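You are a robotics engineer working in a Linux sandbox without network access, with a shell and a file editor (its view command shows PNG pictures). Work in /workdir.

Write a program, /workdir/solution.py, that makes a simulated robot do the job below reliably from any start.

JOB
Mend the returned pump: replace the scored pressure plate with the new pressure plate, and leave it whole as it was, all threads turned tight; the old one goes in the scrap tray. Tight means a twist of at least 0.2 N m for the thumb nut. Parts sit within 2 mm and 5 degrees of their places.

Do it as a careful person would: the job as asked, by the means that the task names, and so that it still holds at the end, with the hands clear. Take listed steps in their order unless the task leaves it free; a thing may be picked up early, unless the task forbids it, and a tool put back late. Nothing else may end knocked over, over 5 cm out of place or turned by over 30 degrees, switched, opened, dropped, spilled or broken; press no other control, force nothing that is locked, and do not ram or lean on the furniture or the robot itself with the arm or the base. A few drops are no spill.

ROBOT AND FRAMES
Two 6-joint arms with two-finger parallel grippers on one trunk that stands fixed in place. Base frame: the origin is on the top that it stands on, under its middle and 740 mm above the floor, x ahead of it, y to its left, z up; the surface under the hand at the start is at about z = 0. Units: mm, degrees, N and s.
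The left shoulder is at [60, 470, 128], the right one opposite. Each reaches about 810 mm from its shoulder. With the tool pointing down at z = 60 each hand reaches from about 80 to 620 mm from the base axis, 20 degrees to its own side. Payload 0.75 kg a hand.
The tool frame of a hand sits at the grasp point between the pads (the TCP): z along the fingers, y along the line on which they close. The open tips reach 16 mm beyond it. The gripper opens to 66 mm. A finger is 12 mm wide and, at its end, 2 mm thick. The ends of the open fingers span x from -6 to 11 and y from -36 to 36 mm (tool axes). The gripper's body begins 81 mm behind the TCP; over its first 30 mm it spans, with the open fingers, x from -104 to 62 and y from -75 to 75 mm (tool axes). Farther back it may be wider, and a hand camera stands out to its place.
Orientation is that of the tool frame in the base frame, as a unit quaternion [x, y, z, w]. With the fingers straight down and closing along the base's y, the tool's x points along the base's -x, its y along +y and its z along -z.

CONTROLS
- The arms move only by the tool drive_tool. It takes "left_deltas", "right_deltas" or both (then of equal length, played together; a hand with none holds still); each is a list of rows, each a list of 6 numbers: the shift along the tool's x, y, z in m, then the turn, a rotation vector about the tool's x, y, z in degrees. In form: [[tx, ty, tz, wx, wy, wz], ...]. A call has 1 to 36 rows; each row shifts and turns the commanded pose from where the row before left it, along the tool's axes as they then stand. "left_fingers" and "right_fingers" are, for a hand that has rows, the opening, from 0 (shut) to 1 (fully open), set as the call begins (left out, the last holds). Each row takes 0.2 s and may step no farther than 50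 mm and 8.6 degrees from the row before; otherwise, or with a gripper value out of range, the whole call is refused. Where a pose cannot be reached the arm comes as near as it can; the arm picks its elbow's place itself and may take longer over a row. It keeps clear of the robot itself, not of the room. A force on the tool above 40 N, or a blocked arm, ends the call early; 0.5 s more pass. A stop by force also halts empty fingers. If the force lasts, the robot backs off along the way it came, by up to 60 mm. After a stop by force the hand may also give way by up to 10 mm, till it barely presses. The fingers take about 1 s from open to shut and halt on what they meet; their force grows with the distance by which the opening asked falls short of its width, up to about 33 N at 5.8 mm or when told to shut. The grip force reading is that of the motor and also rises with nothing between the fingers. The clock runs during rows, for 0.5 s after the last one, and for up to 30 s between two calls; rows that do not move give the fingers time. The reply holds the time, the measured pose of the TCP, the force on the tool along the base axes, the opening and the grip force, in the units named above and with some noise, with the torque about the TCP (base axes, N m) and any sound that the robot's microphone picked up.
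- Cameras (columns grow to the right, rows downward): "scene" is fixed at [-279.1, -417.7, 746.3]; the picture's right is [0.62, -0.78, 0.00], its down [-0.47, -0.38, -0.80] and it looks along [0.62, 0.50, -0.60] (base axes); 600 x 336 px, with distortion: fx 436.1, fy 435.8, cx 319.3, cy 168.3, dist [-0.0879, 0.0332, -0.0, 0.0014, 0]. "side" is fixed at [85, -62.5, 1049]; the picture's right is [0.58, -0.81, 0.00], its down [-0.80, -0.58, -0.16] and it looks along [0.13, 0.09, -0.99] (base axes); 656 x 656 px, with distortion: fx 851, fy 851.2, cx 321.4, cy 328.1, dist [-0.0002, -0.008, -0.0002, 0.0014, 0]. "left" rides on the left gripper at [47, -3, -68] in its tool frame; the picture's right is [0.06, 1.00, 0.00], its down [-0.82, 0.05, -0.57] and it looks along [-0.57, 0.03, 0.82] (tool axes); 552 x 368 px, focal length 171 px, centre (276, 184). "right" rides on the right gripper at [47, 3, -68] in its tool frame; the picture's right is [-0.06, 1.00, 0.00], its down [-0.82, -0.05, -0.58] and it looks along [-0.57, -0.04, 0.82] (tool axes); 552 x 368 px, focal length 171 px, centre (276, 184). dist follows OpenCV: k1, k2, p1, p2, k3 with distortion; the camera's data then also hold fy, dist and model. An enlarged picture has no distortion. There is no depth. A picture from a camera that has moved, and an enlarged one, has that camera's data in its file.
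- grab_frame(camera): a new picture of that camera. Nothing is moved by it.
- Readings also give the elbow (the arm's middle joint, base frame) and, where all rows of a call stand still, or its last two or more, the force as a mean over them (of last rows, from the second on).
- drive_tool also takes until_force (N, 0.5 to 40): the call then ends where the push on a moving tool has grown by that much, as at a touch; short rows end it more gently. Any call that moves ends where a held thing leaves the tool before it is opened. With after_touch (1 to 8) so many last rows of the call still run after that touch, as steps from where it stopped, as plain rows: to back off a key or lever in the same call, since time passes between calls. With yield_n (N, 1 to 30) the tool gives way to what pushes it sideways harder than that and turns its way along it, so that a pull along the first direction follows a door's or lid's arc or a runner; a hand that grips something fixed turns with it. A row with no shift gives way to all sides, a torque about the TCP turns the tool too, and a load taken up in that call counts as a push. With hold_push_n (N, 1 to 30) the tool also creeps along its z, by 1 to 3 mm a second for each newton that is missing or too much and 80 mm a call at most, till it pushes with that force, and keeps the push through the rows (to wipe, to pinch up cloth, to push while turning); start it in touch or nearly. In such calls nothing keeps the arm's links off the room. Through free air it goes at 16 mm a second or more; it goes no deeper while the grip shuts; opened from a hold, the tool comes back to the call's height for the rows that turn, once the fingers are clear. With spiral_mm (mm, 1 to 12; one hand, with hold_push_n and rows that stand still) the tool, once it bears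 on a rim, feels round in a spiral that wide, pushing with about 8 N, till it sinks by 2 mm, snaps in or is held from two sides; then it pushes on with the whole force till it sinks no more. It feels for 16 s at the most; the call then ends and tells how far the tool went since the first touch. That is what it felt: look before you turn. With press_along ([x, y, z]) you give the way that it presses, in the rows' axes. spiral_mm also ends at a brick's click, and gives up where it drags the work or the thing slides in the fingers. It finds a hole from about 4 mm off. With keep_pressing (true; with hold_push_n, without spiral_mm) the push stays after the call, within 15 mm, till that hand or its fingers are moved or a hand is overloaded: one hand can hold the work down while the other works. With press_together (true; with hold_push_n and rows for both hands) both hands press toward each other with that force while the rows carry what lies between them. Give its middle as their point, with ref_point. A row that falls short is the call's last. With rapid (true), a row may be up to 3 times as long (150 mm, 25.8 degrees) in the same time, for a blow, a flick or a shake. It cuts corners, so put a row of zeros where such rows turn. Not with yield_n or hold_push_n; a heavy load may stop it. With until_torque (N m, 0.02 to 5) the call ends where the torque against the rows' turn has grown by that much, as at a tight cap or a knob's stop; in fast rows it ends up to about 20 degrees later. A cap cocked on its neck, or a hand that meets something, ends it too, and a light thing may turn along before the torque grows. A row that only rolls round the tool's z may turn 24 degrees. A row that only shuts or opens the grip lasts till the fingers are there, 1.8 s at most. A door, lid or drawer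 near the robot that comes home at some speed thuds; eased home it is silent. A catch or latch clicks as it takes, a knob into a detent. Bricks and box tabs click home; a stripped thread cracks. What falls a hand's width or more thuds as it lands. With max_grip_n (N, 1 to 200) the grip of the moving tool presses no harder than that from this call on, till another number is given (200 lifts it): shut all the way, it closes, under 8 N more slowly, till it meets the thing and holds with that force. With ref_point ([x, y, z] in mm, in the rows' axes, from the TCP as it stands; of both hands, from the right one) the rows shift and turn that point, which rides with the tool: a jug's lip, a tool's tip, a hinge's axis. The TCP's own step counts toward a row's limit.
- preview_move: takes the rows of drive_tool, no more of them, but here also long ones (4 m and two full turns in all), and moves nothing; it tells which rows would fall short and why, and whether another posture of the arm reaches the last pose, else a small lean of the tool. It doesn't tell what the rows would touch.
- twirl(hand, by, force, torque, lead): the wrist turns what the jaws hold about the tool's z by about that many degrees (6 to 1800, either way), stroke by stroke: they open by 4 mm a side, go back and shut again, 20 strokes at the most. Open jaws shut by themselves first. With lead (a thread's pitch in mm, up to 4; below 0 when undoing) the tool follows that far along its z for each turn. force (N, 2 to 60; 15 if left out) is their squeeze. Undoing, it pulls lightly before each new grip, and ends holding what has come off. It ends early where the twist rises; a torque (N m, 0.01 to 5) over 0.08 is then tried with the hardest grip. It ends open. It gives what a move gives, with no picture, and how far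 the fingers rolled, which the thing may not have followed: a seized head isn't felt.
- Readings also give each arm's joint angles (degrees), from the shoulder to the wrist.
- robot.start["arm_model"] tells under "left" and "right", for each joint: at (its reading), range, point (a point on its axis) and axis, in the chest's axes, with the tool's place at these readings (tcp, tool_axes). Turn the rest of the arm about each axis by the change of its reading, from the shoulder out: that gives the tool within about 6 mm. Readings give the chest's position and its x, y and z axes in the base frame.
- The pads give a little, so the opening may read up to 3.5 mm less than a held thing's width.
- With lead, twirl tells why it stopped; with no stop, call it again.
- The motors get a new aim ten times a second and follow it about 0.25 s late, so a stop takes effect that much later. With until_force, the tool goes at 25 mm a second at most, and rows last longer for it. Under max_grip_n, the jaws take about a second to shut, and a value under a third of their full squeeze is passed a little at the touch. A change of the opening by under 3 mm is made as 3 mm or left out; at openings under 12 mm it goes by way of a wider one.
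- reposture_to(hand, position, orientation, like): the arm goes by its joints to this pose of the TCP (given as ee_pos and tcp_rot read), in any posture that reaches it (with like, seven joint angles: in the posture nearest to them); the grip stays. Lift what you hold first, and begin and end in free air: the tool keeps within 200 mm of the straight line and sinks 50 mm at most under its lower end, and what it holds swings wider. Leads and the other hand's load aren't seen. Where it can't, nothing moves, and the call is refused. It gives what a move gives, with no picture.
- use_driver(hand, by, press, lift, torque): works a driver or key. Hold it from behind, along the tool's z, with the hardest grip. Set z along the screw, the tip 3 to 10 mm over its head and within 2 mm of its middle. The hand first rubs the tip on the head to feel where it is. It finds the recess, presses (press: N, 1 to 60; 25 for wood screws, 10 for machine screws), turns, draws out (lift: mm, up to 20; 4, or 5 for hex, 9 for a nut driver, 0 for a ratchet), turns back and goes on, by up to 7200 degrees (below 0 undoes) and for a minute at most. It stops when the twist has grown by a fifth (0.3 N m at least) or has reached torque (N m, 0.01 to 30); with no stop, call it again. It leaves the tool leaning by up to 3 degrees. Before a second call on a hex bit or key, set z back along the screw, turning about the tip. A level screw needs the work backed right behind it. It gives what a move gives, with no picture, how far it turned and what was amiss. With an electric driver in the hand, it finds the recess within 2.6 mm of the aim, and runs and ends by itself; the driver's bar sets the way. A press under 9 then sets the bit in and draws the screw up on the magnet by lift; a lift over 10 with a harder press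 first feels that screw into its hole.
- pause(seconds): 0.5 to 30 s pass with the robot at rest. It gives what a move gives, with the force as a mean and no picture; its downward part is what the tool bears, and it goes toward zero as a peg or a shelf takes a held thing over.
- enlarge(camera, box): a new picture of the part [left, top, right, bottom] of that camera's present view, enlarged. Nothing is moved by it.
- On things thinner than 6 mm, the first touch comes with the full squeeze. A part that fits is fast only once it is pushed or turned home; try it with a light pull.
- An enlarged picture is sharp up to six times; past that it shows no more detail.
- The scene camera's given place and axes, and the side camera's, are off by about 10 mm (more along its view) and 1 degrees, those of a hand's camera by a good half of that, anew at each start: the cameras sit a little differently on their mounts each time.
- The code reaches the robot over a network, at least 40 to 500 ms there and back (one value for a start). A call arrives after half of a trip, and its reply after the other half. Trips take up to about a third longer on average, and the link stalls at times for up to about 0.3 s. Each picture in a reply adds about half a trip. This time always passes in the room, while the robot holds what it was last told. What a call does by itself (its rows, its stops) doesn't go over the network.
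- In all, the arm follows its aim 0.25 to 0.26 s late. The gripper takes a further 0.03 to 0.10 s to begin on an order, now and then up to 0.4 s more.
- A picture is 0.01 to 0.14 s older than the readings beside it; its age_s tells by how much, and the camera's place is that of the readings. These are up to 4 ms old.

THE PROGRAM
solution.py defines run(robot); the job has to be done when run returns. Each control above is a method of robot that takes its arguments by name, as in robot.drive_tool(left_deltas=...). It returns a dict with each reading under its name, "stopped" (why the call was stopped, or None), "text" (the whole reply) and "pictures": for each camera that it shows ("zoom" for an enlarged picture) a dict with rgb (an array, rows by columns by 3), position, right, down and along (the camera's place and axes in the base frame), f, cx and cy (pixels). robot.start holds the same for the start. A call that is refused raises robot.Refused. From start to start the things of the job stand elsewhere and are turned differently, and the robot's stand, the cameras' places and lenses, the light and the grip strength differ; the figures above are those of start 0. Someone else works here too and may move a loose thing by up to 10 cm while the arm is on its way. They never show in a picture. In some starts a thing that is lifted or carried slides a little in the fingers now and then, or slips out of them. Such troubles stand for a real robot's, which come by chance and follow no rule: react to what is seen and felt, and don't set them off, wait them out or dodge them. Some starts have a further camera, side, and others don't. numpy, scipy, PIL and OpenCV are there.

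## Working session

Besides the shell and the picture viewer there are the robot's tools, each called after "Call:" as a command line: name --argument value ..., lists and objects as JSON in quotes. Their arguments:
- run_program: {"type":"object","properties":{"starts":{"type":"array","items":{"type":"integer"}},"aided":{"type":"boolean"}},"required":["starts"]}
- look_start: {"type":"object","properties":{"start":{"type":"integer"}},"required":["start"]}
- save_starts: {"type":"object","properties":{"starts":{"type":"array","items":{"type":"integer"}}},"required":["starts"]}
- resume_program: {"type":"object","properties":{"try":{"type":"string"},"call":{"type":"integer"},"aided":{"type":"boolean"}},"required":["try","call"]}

Start 0 reads:
t: 0.0
left_ee_pos: [317.8, 153.2, 276.1]
left_tcp_rot: [0.003, 1.0, 0.006, -0.005]
left_wrist_force: [0.1, 0.0, 1.4]
left_moment: [-0.02, 0.02, 0.02]
left_gripper_width: 66.0
left_grip_force: 0.1
left_joint angles: [50.8, 11.7, 0.0, 65.6, 0.1, 103.7, 50.5]
left_elbow: [135.1, 378.1, 410.0]
right_ee_pos: [332.6, -118.4, 275.7]
right_tcp_rot: [-0.002, 1.0, -0.006, -0.004]
right_wrist_force: [-0.2, -0.2, 0.4]
right_moment: [-0.02, 0.01, 0.0]
right_gripper_width: 66.0
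right_grip_force: 0.1
right_joint angles: [52.3, 20.6, 0.0, 52.5, 0.0, 107.9, 52.0]
right_elbow: [158.9, -342.9, 388.0]
chest position: [0.1, 0.0, 128.0]
chest axes: [[1.0, -0.0002, 0.0], [0.0002, 1.0, 0.0], [0.0, 0.0, 1.0]]
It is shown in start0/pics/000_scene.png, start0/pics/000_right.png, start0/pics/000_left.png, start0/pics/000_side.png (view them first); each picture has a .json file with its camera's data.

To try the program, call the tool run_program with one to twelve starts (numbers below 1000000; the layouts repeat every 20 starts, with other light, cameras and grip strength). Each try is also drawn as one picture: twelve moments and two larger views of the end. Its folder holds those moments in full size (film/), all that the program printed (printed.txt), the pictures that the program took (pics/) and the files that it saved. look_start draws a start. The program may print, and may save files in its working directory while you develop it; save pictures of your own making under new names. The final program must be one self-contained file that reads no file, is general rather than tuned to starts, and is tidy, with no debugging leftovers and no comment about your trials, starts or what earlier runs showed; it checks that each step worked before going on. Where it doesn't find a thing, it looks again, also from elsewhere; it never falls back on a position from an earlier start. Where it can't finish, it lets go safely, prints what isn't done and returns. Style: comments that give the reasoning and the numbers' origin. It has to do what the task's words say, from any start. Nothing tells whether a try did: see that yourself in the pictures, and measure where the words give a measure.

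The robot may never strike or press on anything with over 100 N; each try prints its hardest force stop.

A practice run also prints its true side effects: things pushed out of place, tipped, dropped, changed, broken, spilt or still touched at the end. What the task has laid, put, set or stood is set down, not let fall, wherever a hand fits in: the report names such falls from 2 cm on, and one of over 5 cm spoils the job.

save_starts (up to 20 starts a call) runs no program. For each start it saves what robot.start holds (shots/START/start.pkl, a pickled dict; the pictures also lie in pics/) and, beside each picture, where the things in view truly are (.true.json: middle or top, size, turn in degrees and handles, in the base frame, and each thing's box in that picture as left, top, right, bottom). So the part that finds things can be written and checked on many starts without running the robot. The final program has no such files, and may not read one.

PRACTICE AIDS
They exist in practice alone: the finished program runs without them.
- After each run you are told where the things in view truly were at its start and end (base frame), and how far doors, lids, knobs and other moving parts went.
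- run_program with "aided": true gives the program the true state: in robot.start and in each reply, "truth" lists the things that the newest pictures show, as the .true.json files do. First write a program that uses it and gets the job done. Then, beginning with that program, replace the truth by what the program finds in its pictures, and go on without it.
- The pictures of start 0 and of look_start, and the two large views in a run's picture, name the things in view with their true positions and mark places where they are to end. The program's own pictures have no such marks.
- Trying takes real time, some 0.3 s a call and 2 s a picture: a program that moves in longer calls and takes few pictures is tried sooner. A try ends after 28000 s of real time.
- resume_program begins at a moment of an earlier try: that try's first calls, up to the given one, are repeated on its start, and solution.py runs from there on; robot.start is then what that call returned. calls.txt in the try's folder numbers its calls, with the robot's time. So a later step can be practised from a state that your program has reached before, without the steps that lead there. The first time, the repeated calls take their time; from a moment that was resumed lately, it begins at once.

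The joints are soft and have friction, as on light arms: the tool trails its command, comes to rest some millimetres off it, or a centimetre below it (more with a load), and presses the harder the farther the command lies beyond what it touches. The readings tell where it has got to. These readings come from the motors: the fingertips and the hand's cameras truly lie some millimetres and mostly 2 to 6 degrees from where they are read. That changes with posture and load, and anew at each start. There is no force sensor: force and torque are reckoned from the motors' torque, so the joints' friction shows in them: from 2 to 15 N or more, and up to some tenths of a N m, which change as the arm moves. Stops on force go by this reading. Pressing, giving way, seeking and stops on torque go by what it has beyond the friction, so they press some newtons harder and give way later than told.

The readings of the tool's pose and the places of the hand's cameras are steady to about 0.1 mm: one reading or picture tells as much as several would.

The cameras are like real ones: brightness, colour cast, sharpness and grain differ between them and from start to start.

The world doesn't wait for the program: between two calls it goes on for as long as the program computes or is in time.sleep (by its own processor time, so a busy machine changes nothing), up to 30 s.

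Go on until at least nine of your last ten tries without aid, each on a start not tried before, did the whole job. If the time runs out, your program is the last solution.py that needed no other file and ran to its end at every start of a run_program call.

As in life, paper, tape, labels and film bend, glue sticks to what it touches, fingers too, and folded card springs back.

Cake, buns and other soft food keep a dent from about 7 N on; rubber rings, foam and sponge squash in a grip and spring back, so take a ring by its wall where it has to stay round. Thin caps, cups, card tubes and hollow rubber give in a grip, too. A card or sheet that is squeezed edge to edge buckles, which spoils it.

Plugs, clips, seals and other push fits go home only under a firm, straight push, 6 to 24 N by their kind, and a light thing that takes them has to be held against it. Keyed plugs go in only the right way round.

```bash
cd /workdir; ls -laR . | head -50; cat start0/pics/*.json; nproc; python3 -V; python3 -c "import cv2, scipy, numpy; print(cv2.__version__, scipy.__version__, numpy.__version__)"
```

```text
.:
total 16
drwxr-xr-x  4 agent agent 4096 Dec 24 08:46 .
drwxr-xr-x 22 root  root  4096 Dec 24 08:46 ..
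drwxr-xr-x  2 agent agent 4096 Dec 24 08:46 pics
drwxr-xr-x  3 agent agent 4096 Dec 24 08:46 start0

./pics:
total 8
drwxr-xr-x 2 agent agent 4096 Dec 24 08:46 .
drwxr-xr-x 4 agent agent 4096 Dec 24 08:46 ..

./start0:
total 12
drwxr-xr-x 3 agent agent 4096 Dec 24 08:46 .
drwxr-xr-x 4 agent agent 4096 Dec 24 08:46 ..
drwxr-xr-x 2 agent agent 4096 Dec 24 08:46 pics

./start0/pics:
total 1552
drwxr-xr-x 2 agent agent   4096 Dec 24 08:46 .
drwxr-xr-x 3 agent agent   4096 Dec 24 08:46 ..
-rw-r--r-- 1 agent agent    193 Jan  1  1970 000_left.json
-rw-r--r-- 1 agent agent 298082 Jan  1  1970 000_left.png
-rw-r--r-- 1 agent agent    197 Jan  1  1970 000_right.json
-rw-r--r-- 1 agent agent 327105 Jan  1  1970 000_right.png
-rw-r--r-- 1 agent agent    273 Jan  1  1970 000_scene.json
-rw-r--r-- 1 agent agent 326591 Jan  1  1970 000_scene.png
-rw-r--r-- 1 agent agent    273 Jan  1  1970 000_side.json
-rw-r--r-- 1 agent agent 609055 Jan  1  1970 000_side.png
{"position": [270.6, 150.2, 346.1], "right": [-0.056, 0.9984, 0.014], "down": [0.8237, 0.0383, 0.5656], "along": [0.5642, 0.0432, -0.8245], "f": 171.4, "cx": 276.0, "cy": 184.0, "age_s": 0.028}{"position": [285.7, -113.5, 344.5], "right": [0.0547, 0.9984, -0.0118], "down": [0.8223, -0.0383, 0.5678], "along": [0.5665, -0.0408, -0.823], "f": 171.4, "cx": 276.0, "cy": 184.0, "age_s": 0.038}{"position": [-279.1, -417.7, 746.3], "right": [0.6247, -0.7809, 0.0], "down": [-0.4717, -0.3774, -0.7969], "along": [0.6222, 0.4978, -0.6041], "f": 436.1, "cx": 319.3, "cy": 168.3, "fy": 435.8, "dist": [-0.0879, 0.0332, -0.0, 0.0014, 0], "model": "radial", "age_s": 0.049}{"position": [85.0, -62.5, 1049.0], "right": [0.5846, -0.8114, 0.0], "down": [-0.801, -0.5771, -0.1589], "along": [0.1289, 0.0929, -0.9873], "f": 851.0, "cx": 321.4, "cy": 328.1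, "fy": 851.2, "dist": [-0.0002, -0.008, -0.0002, 0.0014, 0], "model": "radial", "age_s": 0.075}2
Python 3.13.15
4.12.0 1.16.1 2.3.5
```

View /workdir/start0/pics/000_scene.png

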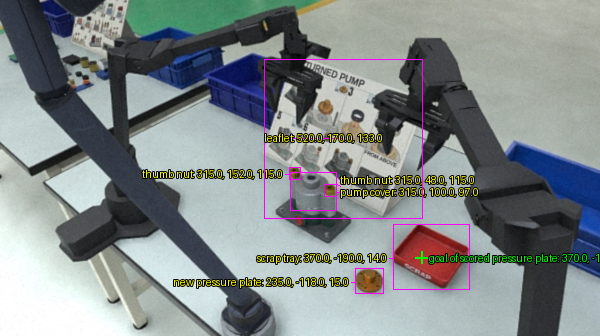

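View /workdir/start0/pics/000_side.png

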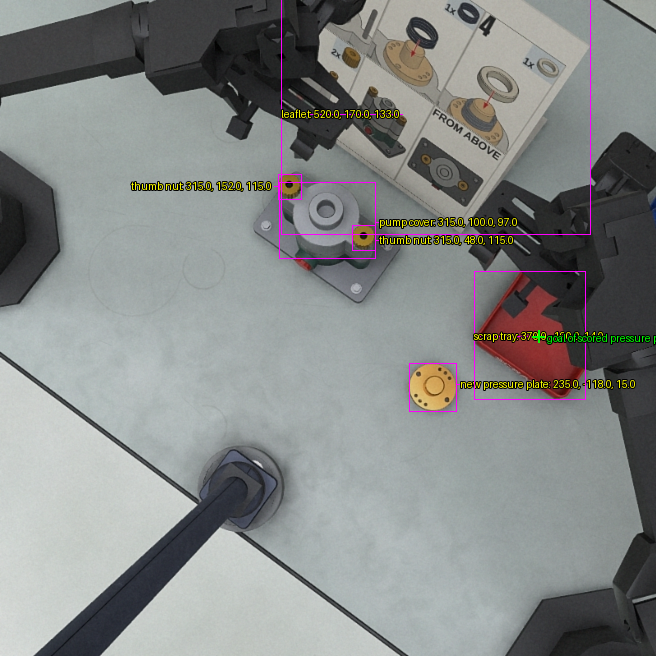

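View /workdir/start0/pics/000_left.png

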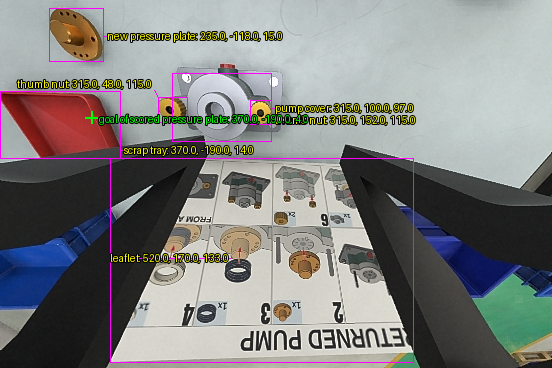

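View /workdir/start0/pics/000_right.png

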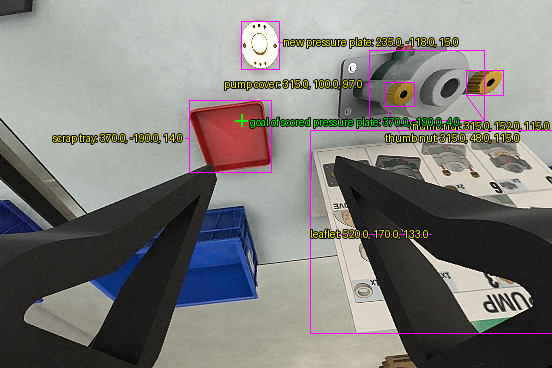

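Call:
save_starts --starts '[0,1,2,3,4,5,6,7,8,9,10,11,12,13,14,15,16,17,18,19]'

```text
shots/0: start.pkl, pics/000_scene.true.json, pics/000_right.true.json, pics/000_left.true.json, pics/000_side.true.json
shots/1: start.pkl, pics/000_scene.true.json, pics/000_right.true.json, pics/000_left.true.json, pics/000_side.true.json
shots/2: start.pkl, pics/000_scene.true.json, pics/000_right.true.json, pics/000_left.true.json, pics/000_side.true.json
shots/3: start.pkl, pics/000_scene.true.json, pics/000_right.true.json, pics/000_left.true.json, pics/000_side.true.json
shots/4: start.pkl, pics/000_scene.true.json, pics/000_right.true.json, pics/000_left.true.json, pics/000_side.true.json
shots/5: start.pkl, pics/000_scene.true.json, pics/000_right.true.json, pics/000_left.true.json, pics/000_side.true.json
shots/6: start.pkl, pics/000_scene.true.json, pics/000_right.true.json, pics/000_left.true.json, pics/000_side.true.json
shots/7: start.pkl, pics/000_scene.true.json, pics/000_right.true.json, pics/000_left.true.json, pics/000_side.true.json
shots/8: start.pkl, pics/000_scene.true.json, pics/000_right.true.json, pics/000_left.true.json, pics/000_side.true.json
shots/9: start.pkl, pics/000_scene.true.json, pics/000_right.true.json, pics/000_left.true.json, pics/000_side.true.json
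shots/10: start.pkl, pics/000_scene.true.json, pics/000_right.true.json, pics/000_left.true.json, pics/000_side.true.json
shots/11: start.pkl, pics/000_scene.true.json, pics/000_right.true.json, pics/000_left.true.json, pics/000_side.true.json
shots/12: start.pkl, pics/000_scene.true.json, pics/000_right.true.json, pics/000_left.true.json, pics/000_side.true.json
shots/13: start.pkl, pics/000_scene.true.json, pics/000_right.true.json, pics/000_left.true.json, pics/000_side.true.json
shots/14: start.pkl, pics/000_scene.true.json, pics/000_right.true.json, pics/000_left.true.json, pics/000_side.true.json
shots/15: start.pkl, pics/000_scene.true.json, pics/000_right.true.json, pics/000_left.true.json, pics/000_side.true.json
shots/16: start.pkl, pics/000_scene.true.json, pics/000_right.true.json, pics/000_left.true.json, pics/000_side.true.json
shots/17: start.pkl, pics/000_scene.true.json, pics/000_right.true.json, pics/000_left.true.json, pics/000_side.true.json
shots/18: start.pkl, pics/000_scene.true.json, pics/000_right.true.json, pics/000_left.true.json, pics/000_side.true.json
shots/19: start.pkl, pics/000_scene.true.json, pics/000_right.true.json, pics/000_left.true.json, pics/000_side.true.json
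```

```bash
cd /workdir; ls -R shots/0; cat shots/0/pics/000_side.true.json; echo; cat shots/0/pics/000_scene.true.json; python3 -c "
import pickle
s=pickle.load(open('shots/0/start.pkl','rb'))
for k,v in s.items():
    if k!='pictures': print(k,repr(v))
for k,v in s['pictures'].items():
    print(k,{a:(b if a!='rgb' else b.shape) for a,b in v.items()})
"
```

```text
shots/0:
pics
start.pkl

shots/0/pics:
000_left.json
000_left.png
000_left.true.json
000_right.json
000_right.png
000_right.true.json
000_scene.json
000_scene.png
000_scene.true.json
000_side.json
000_side.png
000_side.true.json
{"time_s": 0.0, "things": [{"name": "new pressure plate", "centre": [235.0, -118.0, 15.0], "size": [57.0, 57.0, 30.0], "yaw": -7.0, "tilt": 0, "foot_top_z": [0.0, 30.0], "box": [409, 363, 456, 411]}, {"name": "pump cover", "centre": [315.0, 100.0, 97.0], "size": [130.0, 77.0, 61.0], "yaw": -90.0, "tilt": 0, "foot_top_z": [66.0, 127.0], "box": [279, 182, 375, 258]}, {"name": "thumb nut", "centre": [315.0, 152.0, 115.0], "size": [25.0, 25.0, 16.0], "yaw": -90.0, "tilt": 0, "foot_top_z": [107.0, 123.0], "box": [278, 174, 301, 199]}, {"name": "thumb nut", "centre": [315.0, 48.0, 115.0], "size": [25.0, 25.0, 16.0], "yaw": -90.0, "tilt": 0, "foot_top_z": [107.0, 123.0], "box": [352, 225, 375, 250]}, {"name": "scrap", "top": [370.0, -190.0, 4.0], "size": [124.0, 114.0], "yaw": -90.0}, {"name": "leaflet", "centre": [520.0, 170.0, 133.0], "size": [420.0, 193.0, 265.0], "yaw": -92.0, "tilt": 0, "foot_top_z": [0.0, 265.0], "box": [281, -7, 590, 234]}, {"name": "scrap tray", "centre": [370.0, -190.0, 14.0], "size": [130.0, 120.0, 28.0], "yaw": -90.0, "tilt": 0, "foot_top_z": [0.0, 28.0], "box": [474, 271, 585, 399]}]}
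{"time_s": 0.0, "things": [{"name": "new pressure plate", "centre": [235.0, -118.0, 15.0], "size": [57.0, 57.0, 30.0], "yaw": -7.0, "tilt": 0, "foot_top_z": [0.0, 30.0], "box": [355, 268, 383, 293]}, {"name": "pump cover", "centre": [315.0, 100.0, 97.0], "size": [130.0, 77.0, 61.0], "yaw": -90.0, "tilt": 0, "foot_top_z": [66.0, 127.0], "box": [290, 172, 336, 210]}, {"name": "thumb nut", "centre": [315.0, 152.0, 115.0], "size": [25.0, 25.0, 16.0], "yaw": -90.0, "tilt": 0, "foot_top_z": [107.0, 123.0], "box": [289, 167, 300, 179]}, {"name": "thumb nut", "centre": [315.0, 48.0, 115.0], "size": [25.0, 25.0, 16.0], "yaw": -90.0, "tilt": 0, "foot_top_z": [107.0, 123.0], "box": [324, 184, 336, 196]}, {"name": "scrap", "top": [370.0, -190.0, 4.0], "size": [124.0, 114.0], "yaw": -90.0}, {"name": "leaflet", "centre": [520.0, 170.0, 133.0], "size": [420.0, 193.0, 265.0], "yaw": -92.0, "tilt": 0, "foot_top_z": [0.0, 265.0], "box": [264, 59, 422, 218]}, {"name": "scrap tray", "centre": [370.0, -190.0, 14.0], "size": [130.0, 120.0, 28.0], "yaw": -90.0, "tilt": 0, "foot_top_z": [0.0, 28.0], "box": [393, 224, 469, 289]}]}stopped None
text 't: 0.0\nleft_ee_pos: [317.8, 153.2, 276.1]\nleft_tcp_rot: [0.003, 1.0, 0.006, -0.005]\nleft_wrist_force: [0.1, 0.0, 1.4]\nleft_moment: [-0.02, 0.02, 0.02]\nleft_gripper_width: 66.0\nleft_grip_force: 0.1\nleft_joint angles: [50.8, 11.7, 0.0, 65.6, 0.1, 103.7, 50.5]\nleft_elbow: [135.1, 378.1, 410.0]\nright_ee_pos: [332.6, -118.4, 275.7]\nright_tcp_rot: [-0.002, 1.0, -0.006, -0.004]\nright_wrist_force: [-0.2, -0.2, 0.4]\nright_moment: [-0.02, 0.01, 0.0]\nright_gripper_width: 66.0\nright_grip_force: 0.1\nright_joint angles: [52.3, 20.6, 0.0, 52.5, 0.0, 107.9, 52.0]\nright_elbow: [158.9, -342.9, 388.0]\nchest position: [0.1, 0.0, 128.0]\nchest axes: [[1.0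, -0.0002, 0.0], [0.0002, 1.0, 0.0], [0.0, 0.0, 1.0]]'
t 0.0
left_ee_pos [317.8, 153.2, 276.1]
left_tcp_rot [0.003, 1.0, 0.006, -0.005]
left_wrist_force [0.1, 0.0, 1.4]
left_moment [-0.02, 0.02, 0.02]
left_gripper_width 66.0
left_grip_force 0.1
left_joint angles [50.8, 11.7, 0.0, 65.6, 0.1, 103.7, 50.5]
left_elbow [135.1, 378.1, 410.0]
right_ee_pos [332.6, -118.4, 275.7]
right_tcp_rot [-0.002, 1.0, -0.006, -0.004]
right_wrist_force [-0.2, -0.2, 0.4]
right_moment [-0.02, 0.01, 0.0]
right_gripper_width 66.0
right_grip_force 0.1
right_joint angles [52.3, 20.6, 0.0, 52.5, 0.0, 107.9, 52.0]
right_elbow [158.9, -342.9, 388.0]
chest position [0.1, 0.0, 128.0]
chest axes [[1.0, -0.0002, 0.0], [0.0002, 1.0, 0.0], [0.0, 0.0, 1.0]]
arm_model {'left': {'at': [50.83, 11.67, 0.0, 65.61, 0.12, 103.67, 50.51], 'range': [[-175.0, 175.0], [-104.0, 70.0], [0.0, 0.0], [2.0, 178.0], [-175.0, 175.0], [-105.0, 126.0], [-175.0, 175.0]], 'point': [[60.0, 470.0, -48.0], [60.0, 470.0, 0.0], [60.0, 470.0, 0.0], [135.2, 377.7, 281.8], [258.4, 226.5, 325.8], [320.0, 150.9, 347.9], [318.7, 152.1, 243.1]], 'axis': [[0.0, 0.0, -1.0], [0.7753, 0.6316, 0.0], [0.0, 0.0, 0.0], [0.7753, 0.6316, 0.0], [-0.6161, 0.7563, -0.2203], [0.7756, 0.6312, -0.0021], [0.012, -0.0114, 0.9999]], 'slides': [False, False, False, False, False, False, False], 'tcp': [317.7, 153.1, 148.2], 'tool_axes': [[-0.9999, 0.0053, 0.0112], [0.0055, 0.9999, 0.0114], [-0.0112, 0.0114, -0.9999]]}, 'right': {'at': [52.27, 20.58, 0.0, 52.48, -0.03, 107.85, 52.02], 'range': [[-175.0, 175.0], [-104.0, 70.0], [0.0, 0.0], [2.0, 178.0], [-175.0, 175.0], [-105.0, 126.0], [-175.0, 175.0]], 'point': [[60.0, -470.0, -48.0], [60.0, -470.0, 0.0], [60.0, -470.0, 0.0], [158.7, -342.5, 260.0], [275.7, -191.2, 318.2], [334.3, -115.6, 347.4], [333.3, -116.9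, 242.6]], 'axis': [[0.0, 0.0, 1.0], [-0.7909, 0.612, 0.0], [0.0, 0.0, 0.0], [-0.7909, 0.612, 0.0], [0.5854, 0.7565, 0.2914], [-0.7908, 0.6121, -0.0005], [-0.0093, -0.0128, -0.9999]], 'slides': [False, False, False, False, False, False, False], 'tcp': [332.5, -118.1, 147.7], 'tool_axes': [[-1.0, -0.0033, 0.0086], [-0.0034, 0.9999, -0.0128], [-0.0085, -0.0128, -0.9999]]}}
scene {'position': array([-279.1, -417.7,  746.3]), 'right': array([ 0.6247, -0.7809,  0.    ]), 'down': array([-0.4717, -0.3774, -0.7969]), 'along': array([ 0.6222,  0.4978, -0.6041]), 'f': 436.1, 'cx': 319.3, 'cy': 168.3, 'fy': 435.8, 'dist': array([-0.0879,  0.0332, -0.    ,  0.0014,  0.    ]), 'model': 'radial', 'age_s': 0.049, 'rgb': (336, 600, 3)}
right {'position': array([ 285.7, -113.5,  344.5]), 'right': array([ 0.0547,  0.9984, -0.0118]), 'down': array([ 0.8223, -0.0383,  0.5678]), 'along': array([ 0.5665, -0.0408, -0.823 ]), 'f': 171.4, 'cx': 276.0, 'cy': 184.0, 'age_s': 0.038, 'rgb': (368, 552, 3)}
left {'position': array([270.6, 150.2, 346.1]), 'right': array([-0.056 ,  0.9984,  0.014 ]), 'down': array([0.8237, 0.0383, 0.5656]), 'along': array([ 0.5642,  0.0432, -0.8245]), 'f': 171.4, 'cx': 276.0, 'cy': 184.0, 'age_s': 0.028, 'rgb': (368, 552, 3)}
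side {'position': array([  85. ,  -62.5, 1049. ]), 'right': array([ 0.5846, -0.8114,  0.    ]), 'down': array([-0.801 , -0.5771, -0.1589]), 'along': array([ 0.1289,  0.0929, -0.9873]), 'f': 851.0, 'cx': 321.4, 'cy': 328.1, 'fy': 851.2, 'dist': array([-0.0002, -0.008 , -0.0002,  0.0014,  0.    ]), 'model': 'radial', 'age_s': 0.075, 'rgb': (656, 656, 3)}
```

```bash
cd /workdir; python3 -c "
import json,glob
for i in range(20):
    seen={}
    for f in glob.glob(f'shots/{i}/pics/*.true.json'):
        d=json.load(open(f))
        if i==0: print(type(d))
        for t in (d if isinstance(d,list) else d['things']):
            t=dict(t); t.pop('box',None)
            seen[json.dumps(t)]=1
    print(i)
    for k in sorted(seen): print('   ',k)
"
```

```text
<class 'dict'>
<class 'dict'>
<class 'dict'>
<class 'dict'>
0
    {"name": "leaflet", "centre": [520.0, 170.0, 133.0], "size": [420.0, 193.0, 265.0], "yaw": -92.0, "tilt": 0, "foot_top_z": [0.0, 265.0]}
    {"name": "new pressure plate", "centre": [235.0, -118.0, 15.0], "size": [57.0, 57.0, 30.0], "yaw": -7.0, "tilt": 0, "foot_top_z": [0.0, 30.0]}
    {"name": "pump cover", "centre": [315.0, 100.0, 97.0], "size": [130.0, 77.0, 61.0], "yaw": -90.0, "tilt": 0, "foot_top_z": [66.0, 127.0]}
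    {"name": "scrap tray", "centre": [370.0, -190.0, 14.0], "size": [130.0, 120.0, 28.0], "yaw": -90.0, "tilt": 0, "foot_top_z": [0.0, 28.0]}
    {"name": "scrap", "top": [370.0, -190.0, 4.0], "size": [124.0, 114.0], "yaw": -90.0}
    {"name": "thumb nut", "centre": [315.0, 152.0, 115.0], "size": [25.0, 25.0, 16.0], "yaw": -90.0, "tilt": 0, "foot_top_z": [107.0, 123.0]}
    {"name": "thumb nut", "centre": [315.0, 48.0, 115.0], "size": [25.0, 25.0, 16.0], "yaw": -90.0, "tilt": 0, "foot_top_z": [107.0, 123.0]}
1
    {"name": "leaflet", "centre": [550.0, 62.0, 133.0], "size": [420.0, 193.0, 265.0], "yaw": -99.0, "tilt": 0, "foot_top_z": [0.0, 265.0]}
    {"name": "new pressure plate", "centre": [144.0, -186.0, 15.0], "size": [57.0, 57.0, 30.0], "yaw": -94.0, "tilt": 0, "foot_top_z": [0.0, 30.0]}
    {"name": "pump cover", "centre": [315.0, 50.0, 97.0], "size": [130.0, 77.0, 61.0], "yaw": -90.0, "tilt": 0, "foot_top_z": [66.0, 127.0]}
    {"name": "scrap tray", "centre": [370.0, -240.0, 14.0], "size": [130.0, 120.0, 28.0], "yaw": -90.0, "tilt": 0, "foot_top_z": [0.0, 28.0]}
    {"name": "scrap", "top": [370.0, -240.0, 4.0], "size": [124.0, 114.0], "yaw": -90.0}
    {"name": "thumb nut", "centre": [315.0, -2.0, 115.0], "size": [25.0, 25.0, 16.0], "yaw": -90.0, "tilt": 0, "foot_top_z": [107.0, 123.0]}
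    {"name": "thumb nut", "centre": [315.0, 102.0, 115.0], "size": [25.0, 25.0, 16.0], "yaw": -90.0, "tilt": 0, "foot_top_z": [107.0, 123.0]}
2
    {"name": "leaflet", "centre": [562.0, 173.0, 133.0], "size": [420.0, 193.0, 265.0], "yaw": -93.0, "tilt": 0, "foot_top_z": [0.0, 265.0]}
    {"name": "new pressure plate", "centre": [188.0, -16.0, 15.0], "size": [57.0, 57.0, 30.0], "yaw": 76.0, "tilt": 0, "foot_top_z": [0.0, 30.0]}
    {"name": "pump cover", "centre": [315.0, 100.0, 97.0], "size": [130.0, 77.0, 61.0], "yaw": -90.0, "tilt": 0, "foot_top_z": [66.0, 127.0]}
    {"name": "scrap tray", "centre": [370.0, -190.0, 14.0], "size": [130.0, 120.0, 28.0], "yaw": -90.0, "tilt": 0, "foot_top_z": [0.0, 28.0]}
    {"name": "scrap", "top": [370.0, -190.0, 4.0], "size": [124.0, 114.0], "yaw": -90.0}
    {"name": "thumb nut", "centre": [315.0, 152.0, 115.0], "size": [25.0, 25.0, 16.0], "yaw": -90.0, "tilt": 0, "foot_top_z": [107.0, 123.0]}
    {"name": "thumb nut", "centre": [315.0, 48.0, 115.0], "size": [25.0, 25.0, 16.0], "yaw": -90.0, "tilt": 0, "foot_top_z": [107.0, 123.0]}
3
    {"name": "leaflet", "centre": [520.0, 116.0, 133.0], "size": [420.0, 193.0, 265.0], "yaw": -75.0, "tilt": 0, "foot_top_z": [0.0, 265.0]}
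    {"name": "new pressure plate", "centre": [158.0, 26.0, 15.0], "size": [57.0, 57.0, 30.0], "yaw": -27.0, "tilt": 0, "foot_top_z": [0.0, 30.0]}
    {"name": "pump cover", "centre": [315.0, 50.0, 97.0], "size": [130.0, 77.0, 61.0], "yaw": -90.0, "tilt": 0, "foot_top_z": [66.0, 127.0]}
    {"name": "scrap tray", "centre": [370.0, -240.0, 14.0], "size": [130.0, 120.0, 28.0], "yaw": -90.0, "tilt": 0, "foot_top_z": [0.0, 28.0]}
    {"name": "scrap", "top": [370.0, -240.0, 4.0], "size": [124.0, 114.0], "yaw": -90.0}
    {"name": "thumb nut", "centre": [315.0, -2.0, 115.0], "size": [25.0, 25.0, 16.0], "yaw": -90.0, "tilt": 0, "foot_top_z": [107.0, 123.0]}
    {"name": "thumb nut", "centre": [315.0, 102.0, 115.0], "size": [25.0, 25.0, 16.0], "yaw": -90.0, "tilt": 0, "foot_top_z": [107.0, 123.0]}
4
    {"name": "leaflet", "centre": [509.0, 197.0, 133.0], "size": [420.0, 193.0, 265.0], "yaw": -88.0, "tilt": 0, "foot_top_z": [0.0, 265.0]}
    {"name": "new pressure plate", "centre": [127.0, 76.0, 15.0], "size": [57.0, 57.0, 30.0], "yaw": 106.0, "tilt": 0, "foot_top_z": [0.0, 30.0]}
    {"name": "pump cover", "centre": [315.0, 150.0, 97.0], "size": [130.0, 77.0, 61.0], "yaw": -90.0, "tilt": 0, "foot_top_z": [66.0, 127.0]}
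    {"name": "scrap", "top": [370.0, -140.0, 4.0], "size": [124.0, 114.0], "yaw": -90.0}
    {"name": "thumb nut", "centre": [315.0, 202.0, 115.0], "size": [25.0, 25.0, 16.0], "yaw": -90.0, "tilt": 0, "foot_top_z": [107.0, 123.0]}
    {"name": "thumb nut", "centre": [315.0, 98.0, 115.0], "size": [25.0, 25.0, 16.0], "yaw": -90.0, "tilt": 0, "foot_top_z": [107.0, 123.0]}
5
    {"name": "leaflet", "centre": [488.0, 76.0, 133.0], "size": [420.0, 193.0, 265.0], "yaw": -97.0, "tilt": 0, "foot_top_z": [0.0, 265.0]}
    {"name": "new pressure plate", "centre": [304.0, -46.0, 15.0], "size": [57.0, 57.0, 30.0], "yaw": 115.0, "tilt": 0, "foot_top_z": [0.0, 30.0]}
    {"name": "pump cover", "centre": [215.0, 100.0, 97.0], "size": [130.0, 77.0, 61.0], "yaw": -90.0, "tilt": 0, "foot_top_z": [66.0, 127.0]}
    {"name": "scrap tray", "centre": [152.0, -121.0, 14.0], "size": [130.0, 120.0, 28.0], "yaw": -7.0, "tilt": 0, "foot_top_z": [0.0, 28.0]}
    {"name": "scrap", "top": [152.0, -121.0, 4.0], "size": [124.0, 114.0], "yaw": -7.0}
    {"name": "thumb nut", "centre": [215.0, 152.0, 115.0], "size": [25.0, 25.0, 16.0], "yaw": -90.0, "tilt": 0, "foot_top_z": [107.0, 123.0]}
    {"name": "thumb nut", "centre": [215.0, 48.0, 115.0], "size": [25.0, 25.0, 16.0], "yaw": -90.0, "tilt": 0, "foot_top_z": [107.0, 123.0]}
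6
    {"name": "leaflet", "centre": [480.0, -58.0, 133.0], "size": [420.0, 193.0, 265.0], "yaw": -105.0, "tilt": 0, "foot_top_z": [0.0, 265.0]}
    {"name": "low stacking crate", "centre": [510.0, -490.0, 55.0], "size": [360.0, 240.0, 110.0], "yaw": -91.0, "tilt": 0, "foot_top_z": [0.0, 110.0]}
    {"name": "new pressure plate", "centre": [261.0, -124.0, 15.0], "size": [57.0, 57.0, 30.0], "yaw": -8.0, "tilt": 0, "foot_top_z": [0.0, 30.0]}
    {"name": "pump cover", "centre": [165.0, 0.0, 97.0], "size": [130.0, 77.0, 61.0], "yaw": -90.0, "tilt": 0, "foot_top_z": [66.0, 127.0]}
    {"name": "scrap tray", "centre": [220.0, -290.0, 14.0], "size": [130.0, 120.0, 28.0], "yaw": -90.0, "tilt": 0, "foot_top_z": [0.0, 28.0]}
    {"name": "scrap", "top": [220.0, -290.0, 4.0], "size": [124.0, 114.0], "yaw": -90.0}
    {"name": "thumb nut", "centre": [165.0, -52.0, 115.0], "size": [25.0, 25.0, 16.0], "yaw": -90.0, "tilt": 0, "foot_top_z": [107.0, 123.0]}
    {"name": "thumb nut", "centre": [165.0, 52.0, 115.0], "size": [25.0, 25.0, 16.0], "yaw": -90.0, "tilt": 0, "foot_top_z": [107.0, 123.0]}
7
    {"name": "leaflet", "centre": [472.0, 147.0, 133.0], "size": [420.0, 193.0, 265.0], "yaw": -75.0, "tilt": 0, "foot_top_z": [0.0, 265.0]}
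    {"name": "new pressure plate", "centre": [178.0, -71.0, 15.0], "size": [57.0, 57.0, 30.0], "yaw": -33.0, "tilt": 0, "foot_top_z": [0.0, 30.0]}
    {"name": "pump cover", "centre": [265.0, 100.0, 97.0], "size": [130.0, 77.0, 61.0], "yaw": -90.0, "tilt": 0, "foot_top_z": [66.0, 127.0]}
    {"name": "scrap tray", "centre": [320.0, -190.0, 14.0], "size": [130.0, 120.0, 28.0], "yaw": -90.0, "tilt": 0, "foot_top_z": [0.0, 28.0]}
    {"name": "scrap", "top": [320.0, -190.0, 4.0], "size": [124.0, 114.0], "yaw": -90.0}
    {"name": "thumb nut", "centre": [265.0, 152.0, 115.0], "size": [25.0, 25.0, 16.0], "yaw": -90.0, "tilt": 0, "foot_top_z": [107.0, 123.0]}
    {"name": "thumb nut", "centre": [265.0, 48.0, 115.0], "size": [25.0, 25.0, 16.0], "yaw": -90.0, "tilt": 0, "foot_top_z": [107.0, 123.0]}
8
    {"name": "leaflet", "centre": [562.0, 111.0, 133.0], "size": [420.0, 193.0, 265.0], "yaw": -100.0, "tilt": 0, "foot_top_z": [0.0, 265.0]}
    {"name": "low stacking crate", "centre": [610.0, -340.0, 55.0], "size": [360.0, 240.0, 110.0], "yaw": -91.0, "tilt": 0, "foot_top_z": [0.0, 110.0]}
    {"name": "low stacking crate", "centre": [610.0, 640.0, 55.0], "size": [360.0, 240.0, 110.0], "yaw": -90.0, "tilt": 0, "foot_top_z": [0.0, 110.0]}
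    {"name": "new pressure plate", "centre": [119.0, 120.0, 15.0], "size": [57.0, 57.0, 30.0], "yaw": 159.0, "tilt": 0, "foot_top_z": [0.0, 30.0]}
    {"name": "pump cover", "centre": [265.0, 150.0, 97.0], "size": [130.0, 77.0, 61.0], "yaw": -90.0, "tilt": 0, "foot_top_z": [66.0, 127.0]}
    {"name": "scrap", "top": [273.0, -62.0, 4.0], "size": [124.0, 114.0], "yaw": -70.0}
    {"name": "thumb nut", "centre": [265.0, 202.0, 115.0], "size": [25.0, 25.0, 16.0], "yaw": -90.0, "tilt": 0, "foot_top_z": [107.0, 123.0]}
    {"name": "thumb nut", "centre": [265.0, 98.0, 115.0], "size": [25.0, 25.0, 16.0], "yaw": -90.0, "tilt": 0, "foot_top_z": [107.0, 123.0]}
9
    {"name": "new pressure plate", "centre": [98.0, 124.0, 15.0], "size": [57.0, 57.0, 30.0], "yaw": 119.0, "tilt": 0, "foot_top_z": [0.0, 30.0]}
    {"name": "pump cover", "centre": [315.0, 150.0, 97.0], "size": [130.0, 77.0, 61.0], "yaw": -90.0, "tilt": 0, "foot_top_z": [66.0, 127.0]}
    {"name": "scrap", "top": [370.0, -140.0, 4.0], "size": [124.0, 114.0], "yaw": -90.0}
    {"name": "thumb nut", "centre": [315.0, 202.0, 115.0], "size": [25.0, 25.0, 16.0], "yaw": -90.0, "tilt": 0, "foot_top_z": [107.0, 123.0]}
    {"name": "thumb nut", "centre": [315.0, 98.0, 115.0], "size": [25.0, 25.0, 16.0], "yaw": -90.0, "tilt": 0, "foot_top_z": [107.0, 123.0]}
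10
    {"name": "leaflet", "centre": [606.0, 65.0, 133.0], "size": [420.0, 193.0, 265.0], "yaw": -104.0, "tilt": 0, "foot_top_z": [0.0, 265.0]}
    {"name": "new pressure plate", "centre": [398.0, -77.0, 15.0], "size": [57.0, 57.0, 30.0], "yaw": 142.0, "tilt": 0, "foot_top_z": [0.0, 30.0]}
    {"name": "pump cover", "centre": [315.0, 50.0, 97.0], "size": [130.0, 77.0, 61.0], "yaw": -90.0, "tilt": 0, "foot_top_z": [66.0, 127.0]}
    {"name": "scrap tray", "centre": [370.0, -240.0, 14.0], "size": [130.0, 120.0, 28.0], "yaw": -90.0, "tilt": 0, "foot_top_z": [0.0, 28.0]}
    {"name": "scrap", "top": [370.0, -240.0, 4.0], "size": [124.0, 114.0], "yaw": -90.0}
    {"name": "thumb nut", "centre": [315.0, -2.0, 115.0], "size": [25.0, 25.0, 16.0], "yaw": -90.0, "tilt": 0, "foot_top_z": [107.0, 123.0]}
    {"name": "thumb nut", "centre": [315.0, 102.0, 115.0], "size": [25.0, 25.0, 16.0], "yaw": -90.0, "tilt": 0, "foot_top_z": [107.0, 123.0]}
11
    {"name": "leaflet", "centre": [501.0, 148.0, 133.0], "size": [420.0, 193.0, 265.0], "yaw": -98.0, "tilt": 0, "foot_top_z": [0.0, 265.0]}
    {"name": "low stacking crate", "centre": [560.0, -340.0, 55.0], "size": [360.0, 240.0, 110.0], "yaw": -91.0, "tilt": 0, "foot_top_z": [0.0, 110.0]}
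    {"name": "new pressure plate", "centre": [140.0, 16.0, 15.0], "size": [57.0, 57.0, 30.0], "yaw": -127.0, "tilt": 0, "foot_top_z": [0.0, 30.0]}
    {"name": "pump cover", "centre": [215.0, 150.0, 97.0], "size": [130.0, 77.0, 61.0], "yaw": -90.0, "tilt": 0, "foot_top_z": [66.0, 127.0]}
    {"name": "scrap", "top": [270.0, -140.0, 4.0], "size": [124.0, 114.0], "yaw": -90.0}
    {"name": "thumb nut", "centre": [215.0, 202.0, 115.0], "size": [25.0, 25.0, 16.0], "yaw": -90.0, "tilt": 0, "foot_top_z": [107.0, 123.0]}
    {"name": "thumb nut", "centre": [215.0, 98.0, 115.0], "size": [25.0, 25.0, 16.0], "yaw": -90.0, "tilt": 0, "foot_top_z": [107.0, 123.0]}
12
    {"name": "leaflet", "centre": [521.0, 82.0, 133.0], "size": [420.0, 193.0, 265.0], "yaw": -87.0, "tilt": 0, "foot_top_z": [0.0, 265.0]}
    {"name": "new pressure plate", "centre": [309.0, 172.0, 15.0], "size": [57.0, 57.0, 30.0], "yaw": -119.0, "tilt": 0, "foot_top_z": [0.0, 30.0]}
    {"name": "pump cover", "centre": [265.0, 50.0, 97.0], "size": [130.0, 77.0, 61.0], "yaw": -90.0, "tilt": 0, "foot_top_z": [66.0, 127.0]}
    {"name": "scrap tray", "centre": [207.0, -159.0, 14.0], "size": [130.0, 120.0, 28.0], "yaw": -55.0, "tilt": 0, "foot_top_z": [0.0, 28.0]}
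    {"name": "scrap", "top": [207.0, -159.0, 4.0], "size": [124.0, 114.0], "yaw": -55.0}
    {"name": "thumb nut", "centre": [265.0, -2.0, 115.0], "size": [25.0, 25.0, 16.0], "yaw": -90.0, "tilt": 0, "foot_top_z": [107.0, 123.0]}
    {"name": "thumb nut", "centre": [265.0, 102.0, 115.0], "size": [25.0, 25.0, 16.0], "yaw": -90.0, "tilt": 0, "foot_top_z": [107.0, 123.0]}
13
    {"name": "leaflet", "centre": [580.0, 67.0, 133.0], "size": [420.0, 193.0, 265.0], "yaw": -82.0, "tilt": 0, "foot_top_z": [0.0, 265.0]}
    {"name": "new pressure plate", "centre": [158.0, 117.0, 15.0], "size": [57.0, 57.0, 30.0], "yaw": 145.0, "tilt": 0, "foot_top_z": [0.0, 30.0]}
    {"name": "pump cover", "centre": [315.0, 100.0, 97.0], "size": [130.0, 77.0, 61.0], "yaw": -90.0, "tilt": 0, "foot_top_z": [66.0, 127.0]}
    {"name": "scrap tray", "centre": [332.0, -55.0, 14.0], "size": [130.0, 120.0, 28.0], "yaw": 90.0, "tilt": 0, "foot_top_z": [0.0, 28.0]}
    {"name": "scrap", "top": [332.0, -55.0, 4.0], "size": [124.0, 114.0], "yaw": 90.0}
    {"name": "thumb nut", "centre": [315.0, 152.0, 115.0], "size": [25.0, 25.0, 16.0], "yaw": -90.0, "tilt": 0, "foot_top_z": [107.0, 123.0]}
    {"name": "thumb nut", "centre": [315.0, 48.0, 115.0], "size": [25.0, 25.0, 16.0], "yaw": -90.0, "tilt": 0, "foot_top_z": [107.0, 123.0]}
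14
    {"name": "leaflet", "centre": [597.0, 136.0, 133.0], "size": [420.0, 193.0, 265.0], "yaw": -78.0, "tilt": 0, "foot_top_z": [0.0, 265.0]}
    {"name": "new pressure plate", "centre": [125.0, 169.0, 15.0], "size": [57.0, 57.0, 30.0], "yaw": -122.0, "tilt": 0, "foot_top_z": [0.0, 30.0]}
    {"name": "pump cover", "centre": [315.0, 150.0, 97.0], "size": [130.0, 77.0, 61.0], "yaw": -90.0, "tilt": 0, "foot_top_z": [66.0, 127.0]}
    {"name": "scrap", "top": [370.0, -140.0, 4.0], "size": [124.0, 114.0], "yaw": -90.0}
    {"name": "thumb nut", "centre": [315.0, 202.0, 115.0], "size": [25.0, 25.0, 16.0], "yaw": -90.0, "tilt": 0, "foot_top_z": [107.0, 123.0]}
    {"name": "thumb nut", "centre": [315.0, 98.0, 115.0], "size": [25.0, 25.0, 16.0], "yaw": -90.0, "tilt": 0, "foot_top_z": [107.0, 123.0]}
15
    {"name": "leaflet", "centre": [448.0, 232.0, 133.0], "size": [420.0, 193.0, 265.0], "yaw": -89.0, "tilt": 0, "foot_top_z": [0.0, 265.0]}
    {"name": "new pressure plate", "centre": [256.0, 9.0, 15.0], "size": [57.0, 57.0, 30.0], "yaw": -135.0, "tilt": 0, "foot_top_z": [0.0, 30.0]}
    {"name": "pump cover", "centre": [215.0, 150.0, 97.0], "size": [130.0, 77.0, 61.0], "yaw": -90.0, "tilt": 0, "foot_top_z": [66.0, 127.0]}
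    {"name": "scrap tray", "centre": [270.0, -140.0, 14.0], "size": [130.0, 120.0, 28.0], "yaw": -90.0, "tilt": 0, "foot_top_z": [0.0, 28.0]}
    {"name": "scrap", "top": [270.0, -140.0, 4.0], "size": [124.0, 114.0], "yaw": -90.0}
    {"name": "thumb nut", "centre": [215.0, 202.0, 115.0], "size": [25.0, 25.0, 16.0], "yaw": -90.0, "tilt": 0, "foot_top_z": [107.0, 123.0]}
    {"name": "thumb nut", "centre": [215.0, 98.0, 115.0], "size": [25.0, 25.0, 16.0], "yaw": -90.0, "tilt": 0, "foot_top_z": [107.0, 123.0]}
16
    {"name": "leaflet", "centre": [573.0, 127.0, 133.0], "size": [420.0, 193.0, 265.0], "yaw": -81.0, "tilt": 0, "foot_top_z": [0.0, 265.0]}
    {"name": "new pressure plate", "centre": [131.0, -6.0, 15.0], "size": [57.0, 57.0, 30.0], "yaw": -44.0, "tilt": 0, "foot_top_z": [0.0, 30.0]}
    {"name": "pump cover", "centre": [315.0, 150.0, 97.0], "size": [130.0, 77.0, 61.0], "yaw": -90.0, "tilt": 0, "foot_top_z": [66.0, 127.0]}
    {"name": "scrap", "top": [370.0, -140.0, 4.0], "size": [124.0, 114.0], "yaw": -90.0}
    {"name": "thumb nut", "centre": [315.0, 202.0, 115.0], "size": [25.0, 25.0, 16.0], "yaw": -90.0, "tilt": 0, "foot_top_z": [107.0, 123.0]}
    {"name": "thumb nut", "centre": [315.0, 98.0, 115.0], "size": [25.0, 25.0, 16.0], "yaw": -90.0, "tilt": 0, "foot_top_z": [107.0, 123.0]}
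17
    {"name": "leaflet", "centre": [589.0, 47.0, 133.0], "size": [420.0, 193.0, 265.0], "yaw": -84.0, "tilt": 0, "foot_top_z": [0.0, 265.0]}
    {"name": "new pressure plate", "centre": [192.0, -94.0, 15.0], "size": [57.0, 57.0, 30.0], "yaw": -104.0, "tilt": 0, "foot_top_z": [0.0, 30.0]}
    {"name": "pump cover", "centre": [315.0, 50.0, 97.0], "size": [130.0, 77.0, 61.0], "yaw": -90.0, "tilt": 0, "foot_top_z": [66.0, 127.0]}
    {"name": "scrap tray", "centre": [358.0, -126.0, 14.0], "size": [130.0, 120.0, 28.0], "yaw": 79.0, "tilt": 0, "foot_top_z": [0.0, 28.0]}
    {"name": "scrap", "top": [358.0, -126.0, 4.0], "size": [124.0, 114.0], "yaw": 79.0}
    {"name": "thumb nut", "centre": [315.0, -2.0, 115.0], "size": [25.0, 25.0, 16.0], "yaw": -90.0, "tilt": 0, "foot_top_z": [107.0, 123.0]}
    {"name": "thumb nut", "centre": [315.0, 102.0, 115.0], "size": [25.0, 25.0, 16.0], "yaw": -90.0, "tilt": 0, "foot_top_z": [107.0, 123.0]}
18
    {"name": "leaflet", "centre": [546.0, 98.0, 133.0], "size": [420.0, 193.0, 265.0], "yaw": -104.0, "tilt": 0, "foot_top_z": [0.0, 265.0]}
    {"name": "new pressure plate", "centre": [320.0, -33.0, 15.0], "size": [57.0, 57.0, 30.0], "yaw": -155.0, "tilt": 0, "foot_top_z": [0.0, 30.0]}
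    {"name": "pump cover", "centre": [265.0, 100.0, 97.0], "size": [130.0, 77.0, 61.0], "yaw": -90.0, "tilt": 0, "foot_top_z": [66.0, 127.0]}
    {"name": "scrap tray", "centre": [320.0, -190.0, 14.0], "size": [130.0, 120.0, 28.0], "yaw": -90.0, "tilt": 0, "foot_top_z": [0.0, 28.0]}
    {"name": "scrap", "top": [320.0, -190.0, 4.0], "size": [124.0, 114.0], "yaw": -90.0}
    {"name": "thumb nut", "centre": [265.0, 152.0, 115.0], "size": [25.0, 25.0, 16.0], "yaw": -90.0, "tilt": 0, "foot_top_z": [107.0, 123.0]}
    {"name": "thumb nut", "centre": [265.0, 48.0, 115.0], "size": [25.0, 25.0, 16.0], "yaw": -90.0, "tilt": 0, "foot_top_z": [107.0, 123.0]}
19
    {"name": "leaflet", "centre": [619.0, 74.0, 133.0], "size": [420.0, 193.0, 265.0], "yaw": -80.0, "tilt": 0, "foot_top_z": [0.0, 265.0]}
    {"name": "new pressure plate", "centre": [177.0, -29.0, 15.0], "size": [57.0, 57.0, 30.0], "yaw": 165.0, "tilt": 0, "foot_top_z": [0.0, 30.0]}
    {"name": "pump cover", "centre": [315.0, 50.0, 97.0], "size": [130.0, 77.0, 61.0], "yaw": -90.0, "tilt": 0, "foot_top_z": [66.0, 127.0]}
    {"name": "scrap tray", "centre": [381.0, -119.0, 14.0], "size": [130.0, 120.0, 28.0], "yaw": -123.0, "tilt": 0, "foot_top_z": [0.0, 28.0]}
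    {"name": "scrap", "top": [381.0, -119.0, 4.0], "size": [124.0, 114.0], "yaw": -123.0}
    {"name": "thumb nut", "centre": [315.0, -2.0, 115.0], "size": [25.0, 25.0, 16.0], "yaw": -90.0, "tilt": 0, "foot_top_z": [107.0, 123.0]}
    {"name": "thumb nut", "centre": [315.0, 102.0, 115.0], "size": [25.0, 25.0, 16.0], "yaw": -90.0, "tilt": 0, "foot_top_z": [107.0, 123.0]}
```

```bash
cd /workdir; mkdir -p dev; python3 -c "
import pickle,numpy as np,cv2
ims=[];ims2=[]
for i in range(20):
    s=pickle.load(open(f'shots/{i}/start.pkl','rb'))
    P=s['pictures']
    print(i,list(P), P['scene']['position'],P['scene']['along'],P['scene']['f'],P['scene']['rgb'].shape, P.get('side',{}).get('position'),P.get('side',{}).get('f'), P['left']['f'], s['left_ee_pos'], s['right_ee_pos'],s['chest position'])
    ims.append(P['scene']['rgb'])
    ims2.append(cv2.resize(P['side']['rgb'],(400,400),interpolation=cv2.INTER_AREA))
M=np.vstack([np.hstack(ims[r*3:r*3+3]) for r in range(4)])
cv2.imwrite('dev/m1.png',M[...,::-1])
M=np.vstack([np.hstack(ims2[r*5:r*5+5]) for r in range(4)])
cv2.imwrite('dev/m2.png',M[...,::-1])
"
```

```text
0 ['scene', 'right', 'left', 'side'] [-279.1 -417.7  746.3] [ 0.6222  0.4978 -0.6041] 436.1 (336, 600, 3) [  85.   -62.5 1049. ] 851.0 171.4 [317.8, 153.2, 276.1] [332.6, -118.4, 275.7] [0.1, 0.0, 128.0]
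1 ['scene', 'right', 'left', 'side'] [-113.8  409.1  882.8] [ 0.4639 -0.451  -0.7625] 436.1 (336, 600, 3) [ 243.6 -159.5 1061.9] 695.8 171.4 [329.1, 128.1, 276.0] [309.6, -169.2, 276.6] [-0.0, 0.1, 128.0]
2 ['scene', 'right', 'left', 'side'] [-355.   720.2 1044.1] [ 0.5111 -0.5339 -0.6736] 436.1 (336, 600, 3) [  24.7   16.7 1056. ] 884.4 171.4 [306.1, 176.9, 277.0] [274.9, -87.6, 275.6] [0.0, 0.0, 127.9]
3 ['scene', 'right', 'left', 'side'] [-362.8  402.1  688. ] [ 0.681  -0.469  -0.5624] 436.1 (336, 600, 3) [ 366.9  -25.2 1041.6] 781.4 171.4 [265.7, 113.4, 306.4] [274.5, -88.0, 275.4] [0.1, -0.1, 128.2]
4 ['scene', 'right', 'left', 'side'] [-260.4 -690.9  781.8] [ 0.5357  0.6676 -0.517 ] 436.1 (336, 600, 3) [ -83.4  -40.5 1122.9] 644.1 171.4 [324.6, 263.8, 276.8] [300.4, -470.1, 325.2] [-0.0, -0.2, 128.2]
5 ['scene', 'right', 'left', 'side'] [-12.8 508.6 831.8] [ 0.2883 -0.5646 -0.7734] 436.1 (336, 600, 3) [  20.2 -121.4  991.2] 831.4 171.4 [298.7, 189.1, 276.6] [282.1, -62.4, 275.8] [0.2, 0.1, 128.0]
6 ['scene', 'right', 'left', 'side'] [-188.1  555.1 1090.6] [ 0.3437 -0.5464 -0.7637] 436.1 (336, 600, 3) [ 146.1  -46.  1022.1] 714.3 171.4 [286.2, 39.4, 275.3] [288.3, -204.5, 277.1] [-0.0, -0.1, 128.0]
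7 ['scene', 'right', 'left', 'side'] [-263.2  348.9  816.1] [ 0.5707 -0.4091 -0.712 ] 436.1 (336, 600, 3) [ 126.9 -178.3 1368.2] 885.3 171.4 [292.3, 199.1, 276.9] [279.7, -71.1, 275.5] [-0.1, 0.1, 128.0]
8 ['scene', 'right', 'left', 'side'] [ -1.6 509.3 910.2] [ 0.2592 -0.5015 -0.8254] 436.1 (336, 600, 3) [ -76.8 -275.3 1051.8] 822.5 171.4 [342.1, 385.6, 277.4] [300.7, -470.1, 324.8] [0.3, 0.0, 127.9]
9 ['scene', 'right', 'left', 'side'] [ -98.2 -585.7  961.3] [ 0.3232  0.5811 -0.7469] 421.7 (336, 600, 3) [ 332.8   16.4 1143.1] 696.0 171.4 [281.0, 310.8, 344.4] [300.5, -469.9, 324.9] [-0.1, -0.2, 127.9]
10 ['scene', 'right', 'left', 'side'] [264.1 679.1 634.7] [ 0.0544 -0.7939 -0.6056] 436.1 (336, 600, 3) [ 77.4 123.8 994.5] 744.4 171.4 [329.6, 126.2, 275.8] [310.8, -168.0, 310.6] [0.1, -0.1, 128.0]
11 ['scene', 'right', 'left', 'side'] [-278.  -558.3  887.1] [ 0.4338  0.6175 -0.6562] 436.1 (336, 600, 3) [ 335.    93.8 1113.8] 868.7 171.4 [325.5, 313.8, 277.2] [301.1, -469.8, 324.9] [-0.1, -0.1, 128.1]
12 ['scene', 'right', 'left', 'side'] [-274.7  541.6 1102.6] [ 0.4095 -0.4677 -0.7833] 436.1 (336, 600, 3) [ 44.7  -2.6 995.2] 885.3 171.4 [312.0, 165.6, 276.7] [282.3, -61.3, 275.6] [0.1, 0.0, 128.0]
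13 ['scene', 'right', 'left', 'side'] [-200.3  555.1  743.8] [ 0.4812 -0.5905 -0.6479] 436.1 (336, 600, 3) [ 289.4   96.6 1026.4] 728.8 171.4 [304.4, 287.0, 337.7] [283.3, -55.5, 275.8] [-0.0, -0.0, 128.0]
14 ['scene', 'right', 'left', 'side'] [-431.6  331.7  689.3] [ 0.7544 -0.296  -0.5859] 436.1 (336, 600, 3) [ -39.  -301.6 1036.3] 742.4 171.4 [335.7, 337.6, 277.7] [300.7, -469.6, 324.9] [0.0, 0.0, 127.9]
15 ['scene', 'right', 'left', 'side'] [-227.4 -457.7  704.7] [ 0.4837  0.6384 -0.5988] 423.8 (336, 600, 3) [ -52.7   84.4 1014.1] 822.6 171.4 [302.4, 347.6, 319.1] [287.4, -32.1, 274.8] [-0.0, 0.1, 127.8]
16 ['scene', 'right', 'left', 'side'] [-147.4 -615.3  887.3] [ 0.4493  0.6044 -0.6578] 436.1 (336, 600, 3) [-118.6 -126.3 1435.1] 848.4 171.4 [329.6, 257.0, 277.3] [300.6, -470.3, 325.1] [0.1, 0.0, 127.9]
17 ['scene', 'right', 'left', 'side'] [-317.2  416.7  602.9] [ 0.6794 -0.5663 -0.4666] 436.1 (336, 600, 3) [  44.9 -201.1  958.6] 722.6 171.4 [314.6, 160.5, 276.5] [270.0, -103.1, 303.5] [0.1, 0.1, 128.0]
18 ['scene', 'right', 'left', 'side'] [702.3 229.  862.1] [-0.4947 -0.2058 -0.8444] 363.9 (336, 600, 3) [-119.7  174.7 1310.5] 885.3 171.4 [254.3, 137.2, 299.0] [271.6, -96.5, 275.8] [-0.0, -0.1, 127.9]
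19 ['scene', 'right', 'left', 'side'] [-183.9  359.6  792.1] [ 0.5554 -0.4223 -0.7164] 436.1 (336, 600, 3) [-160.4 -187.7 1277.3] 885.3 171.4 [327.7, 130.3, 276.2] [277.9, -75.3, 275.4] [-0.1, 0.1, 128.0]
```

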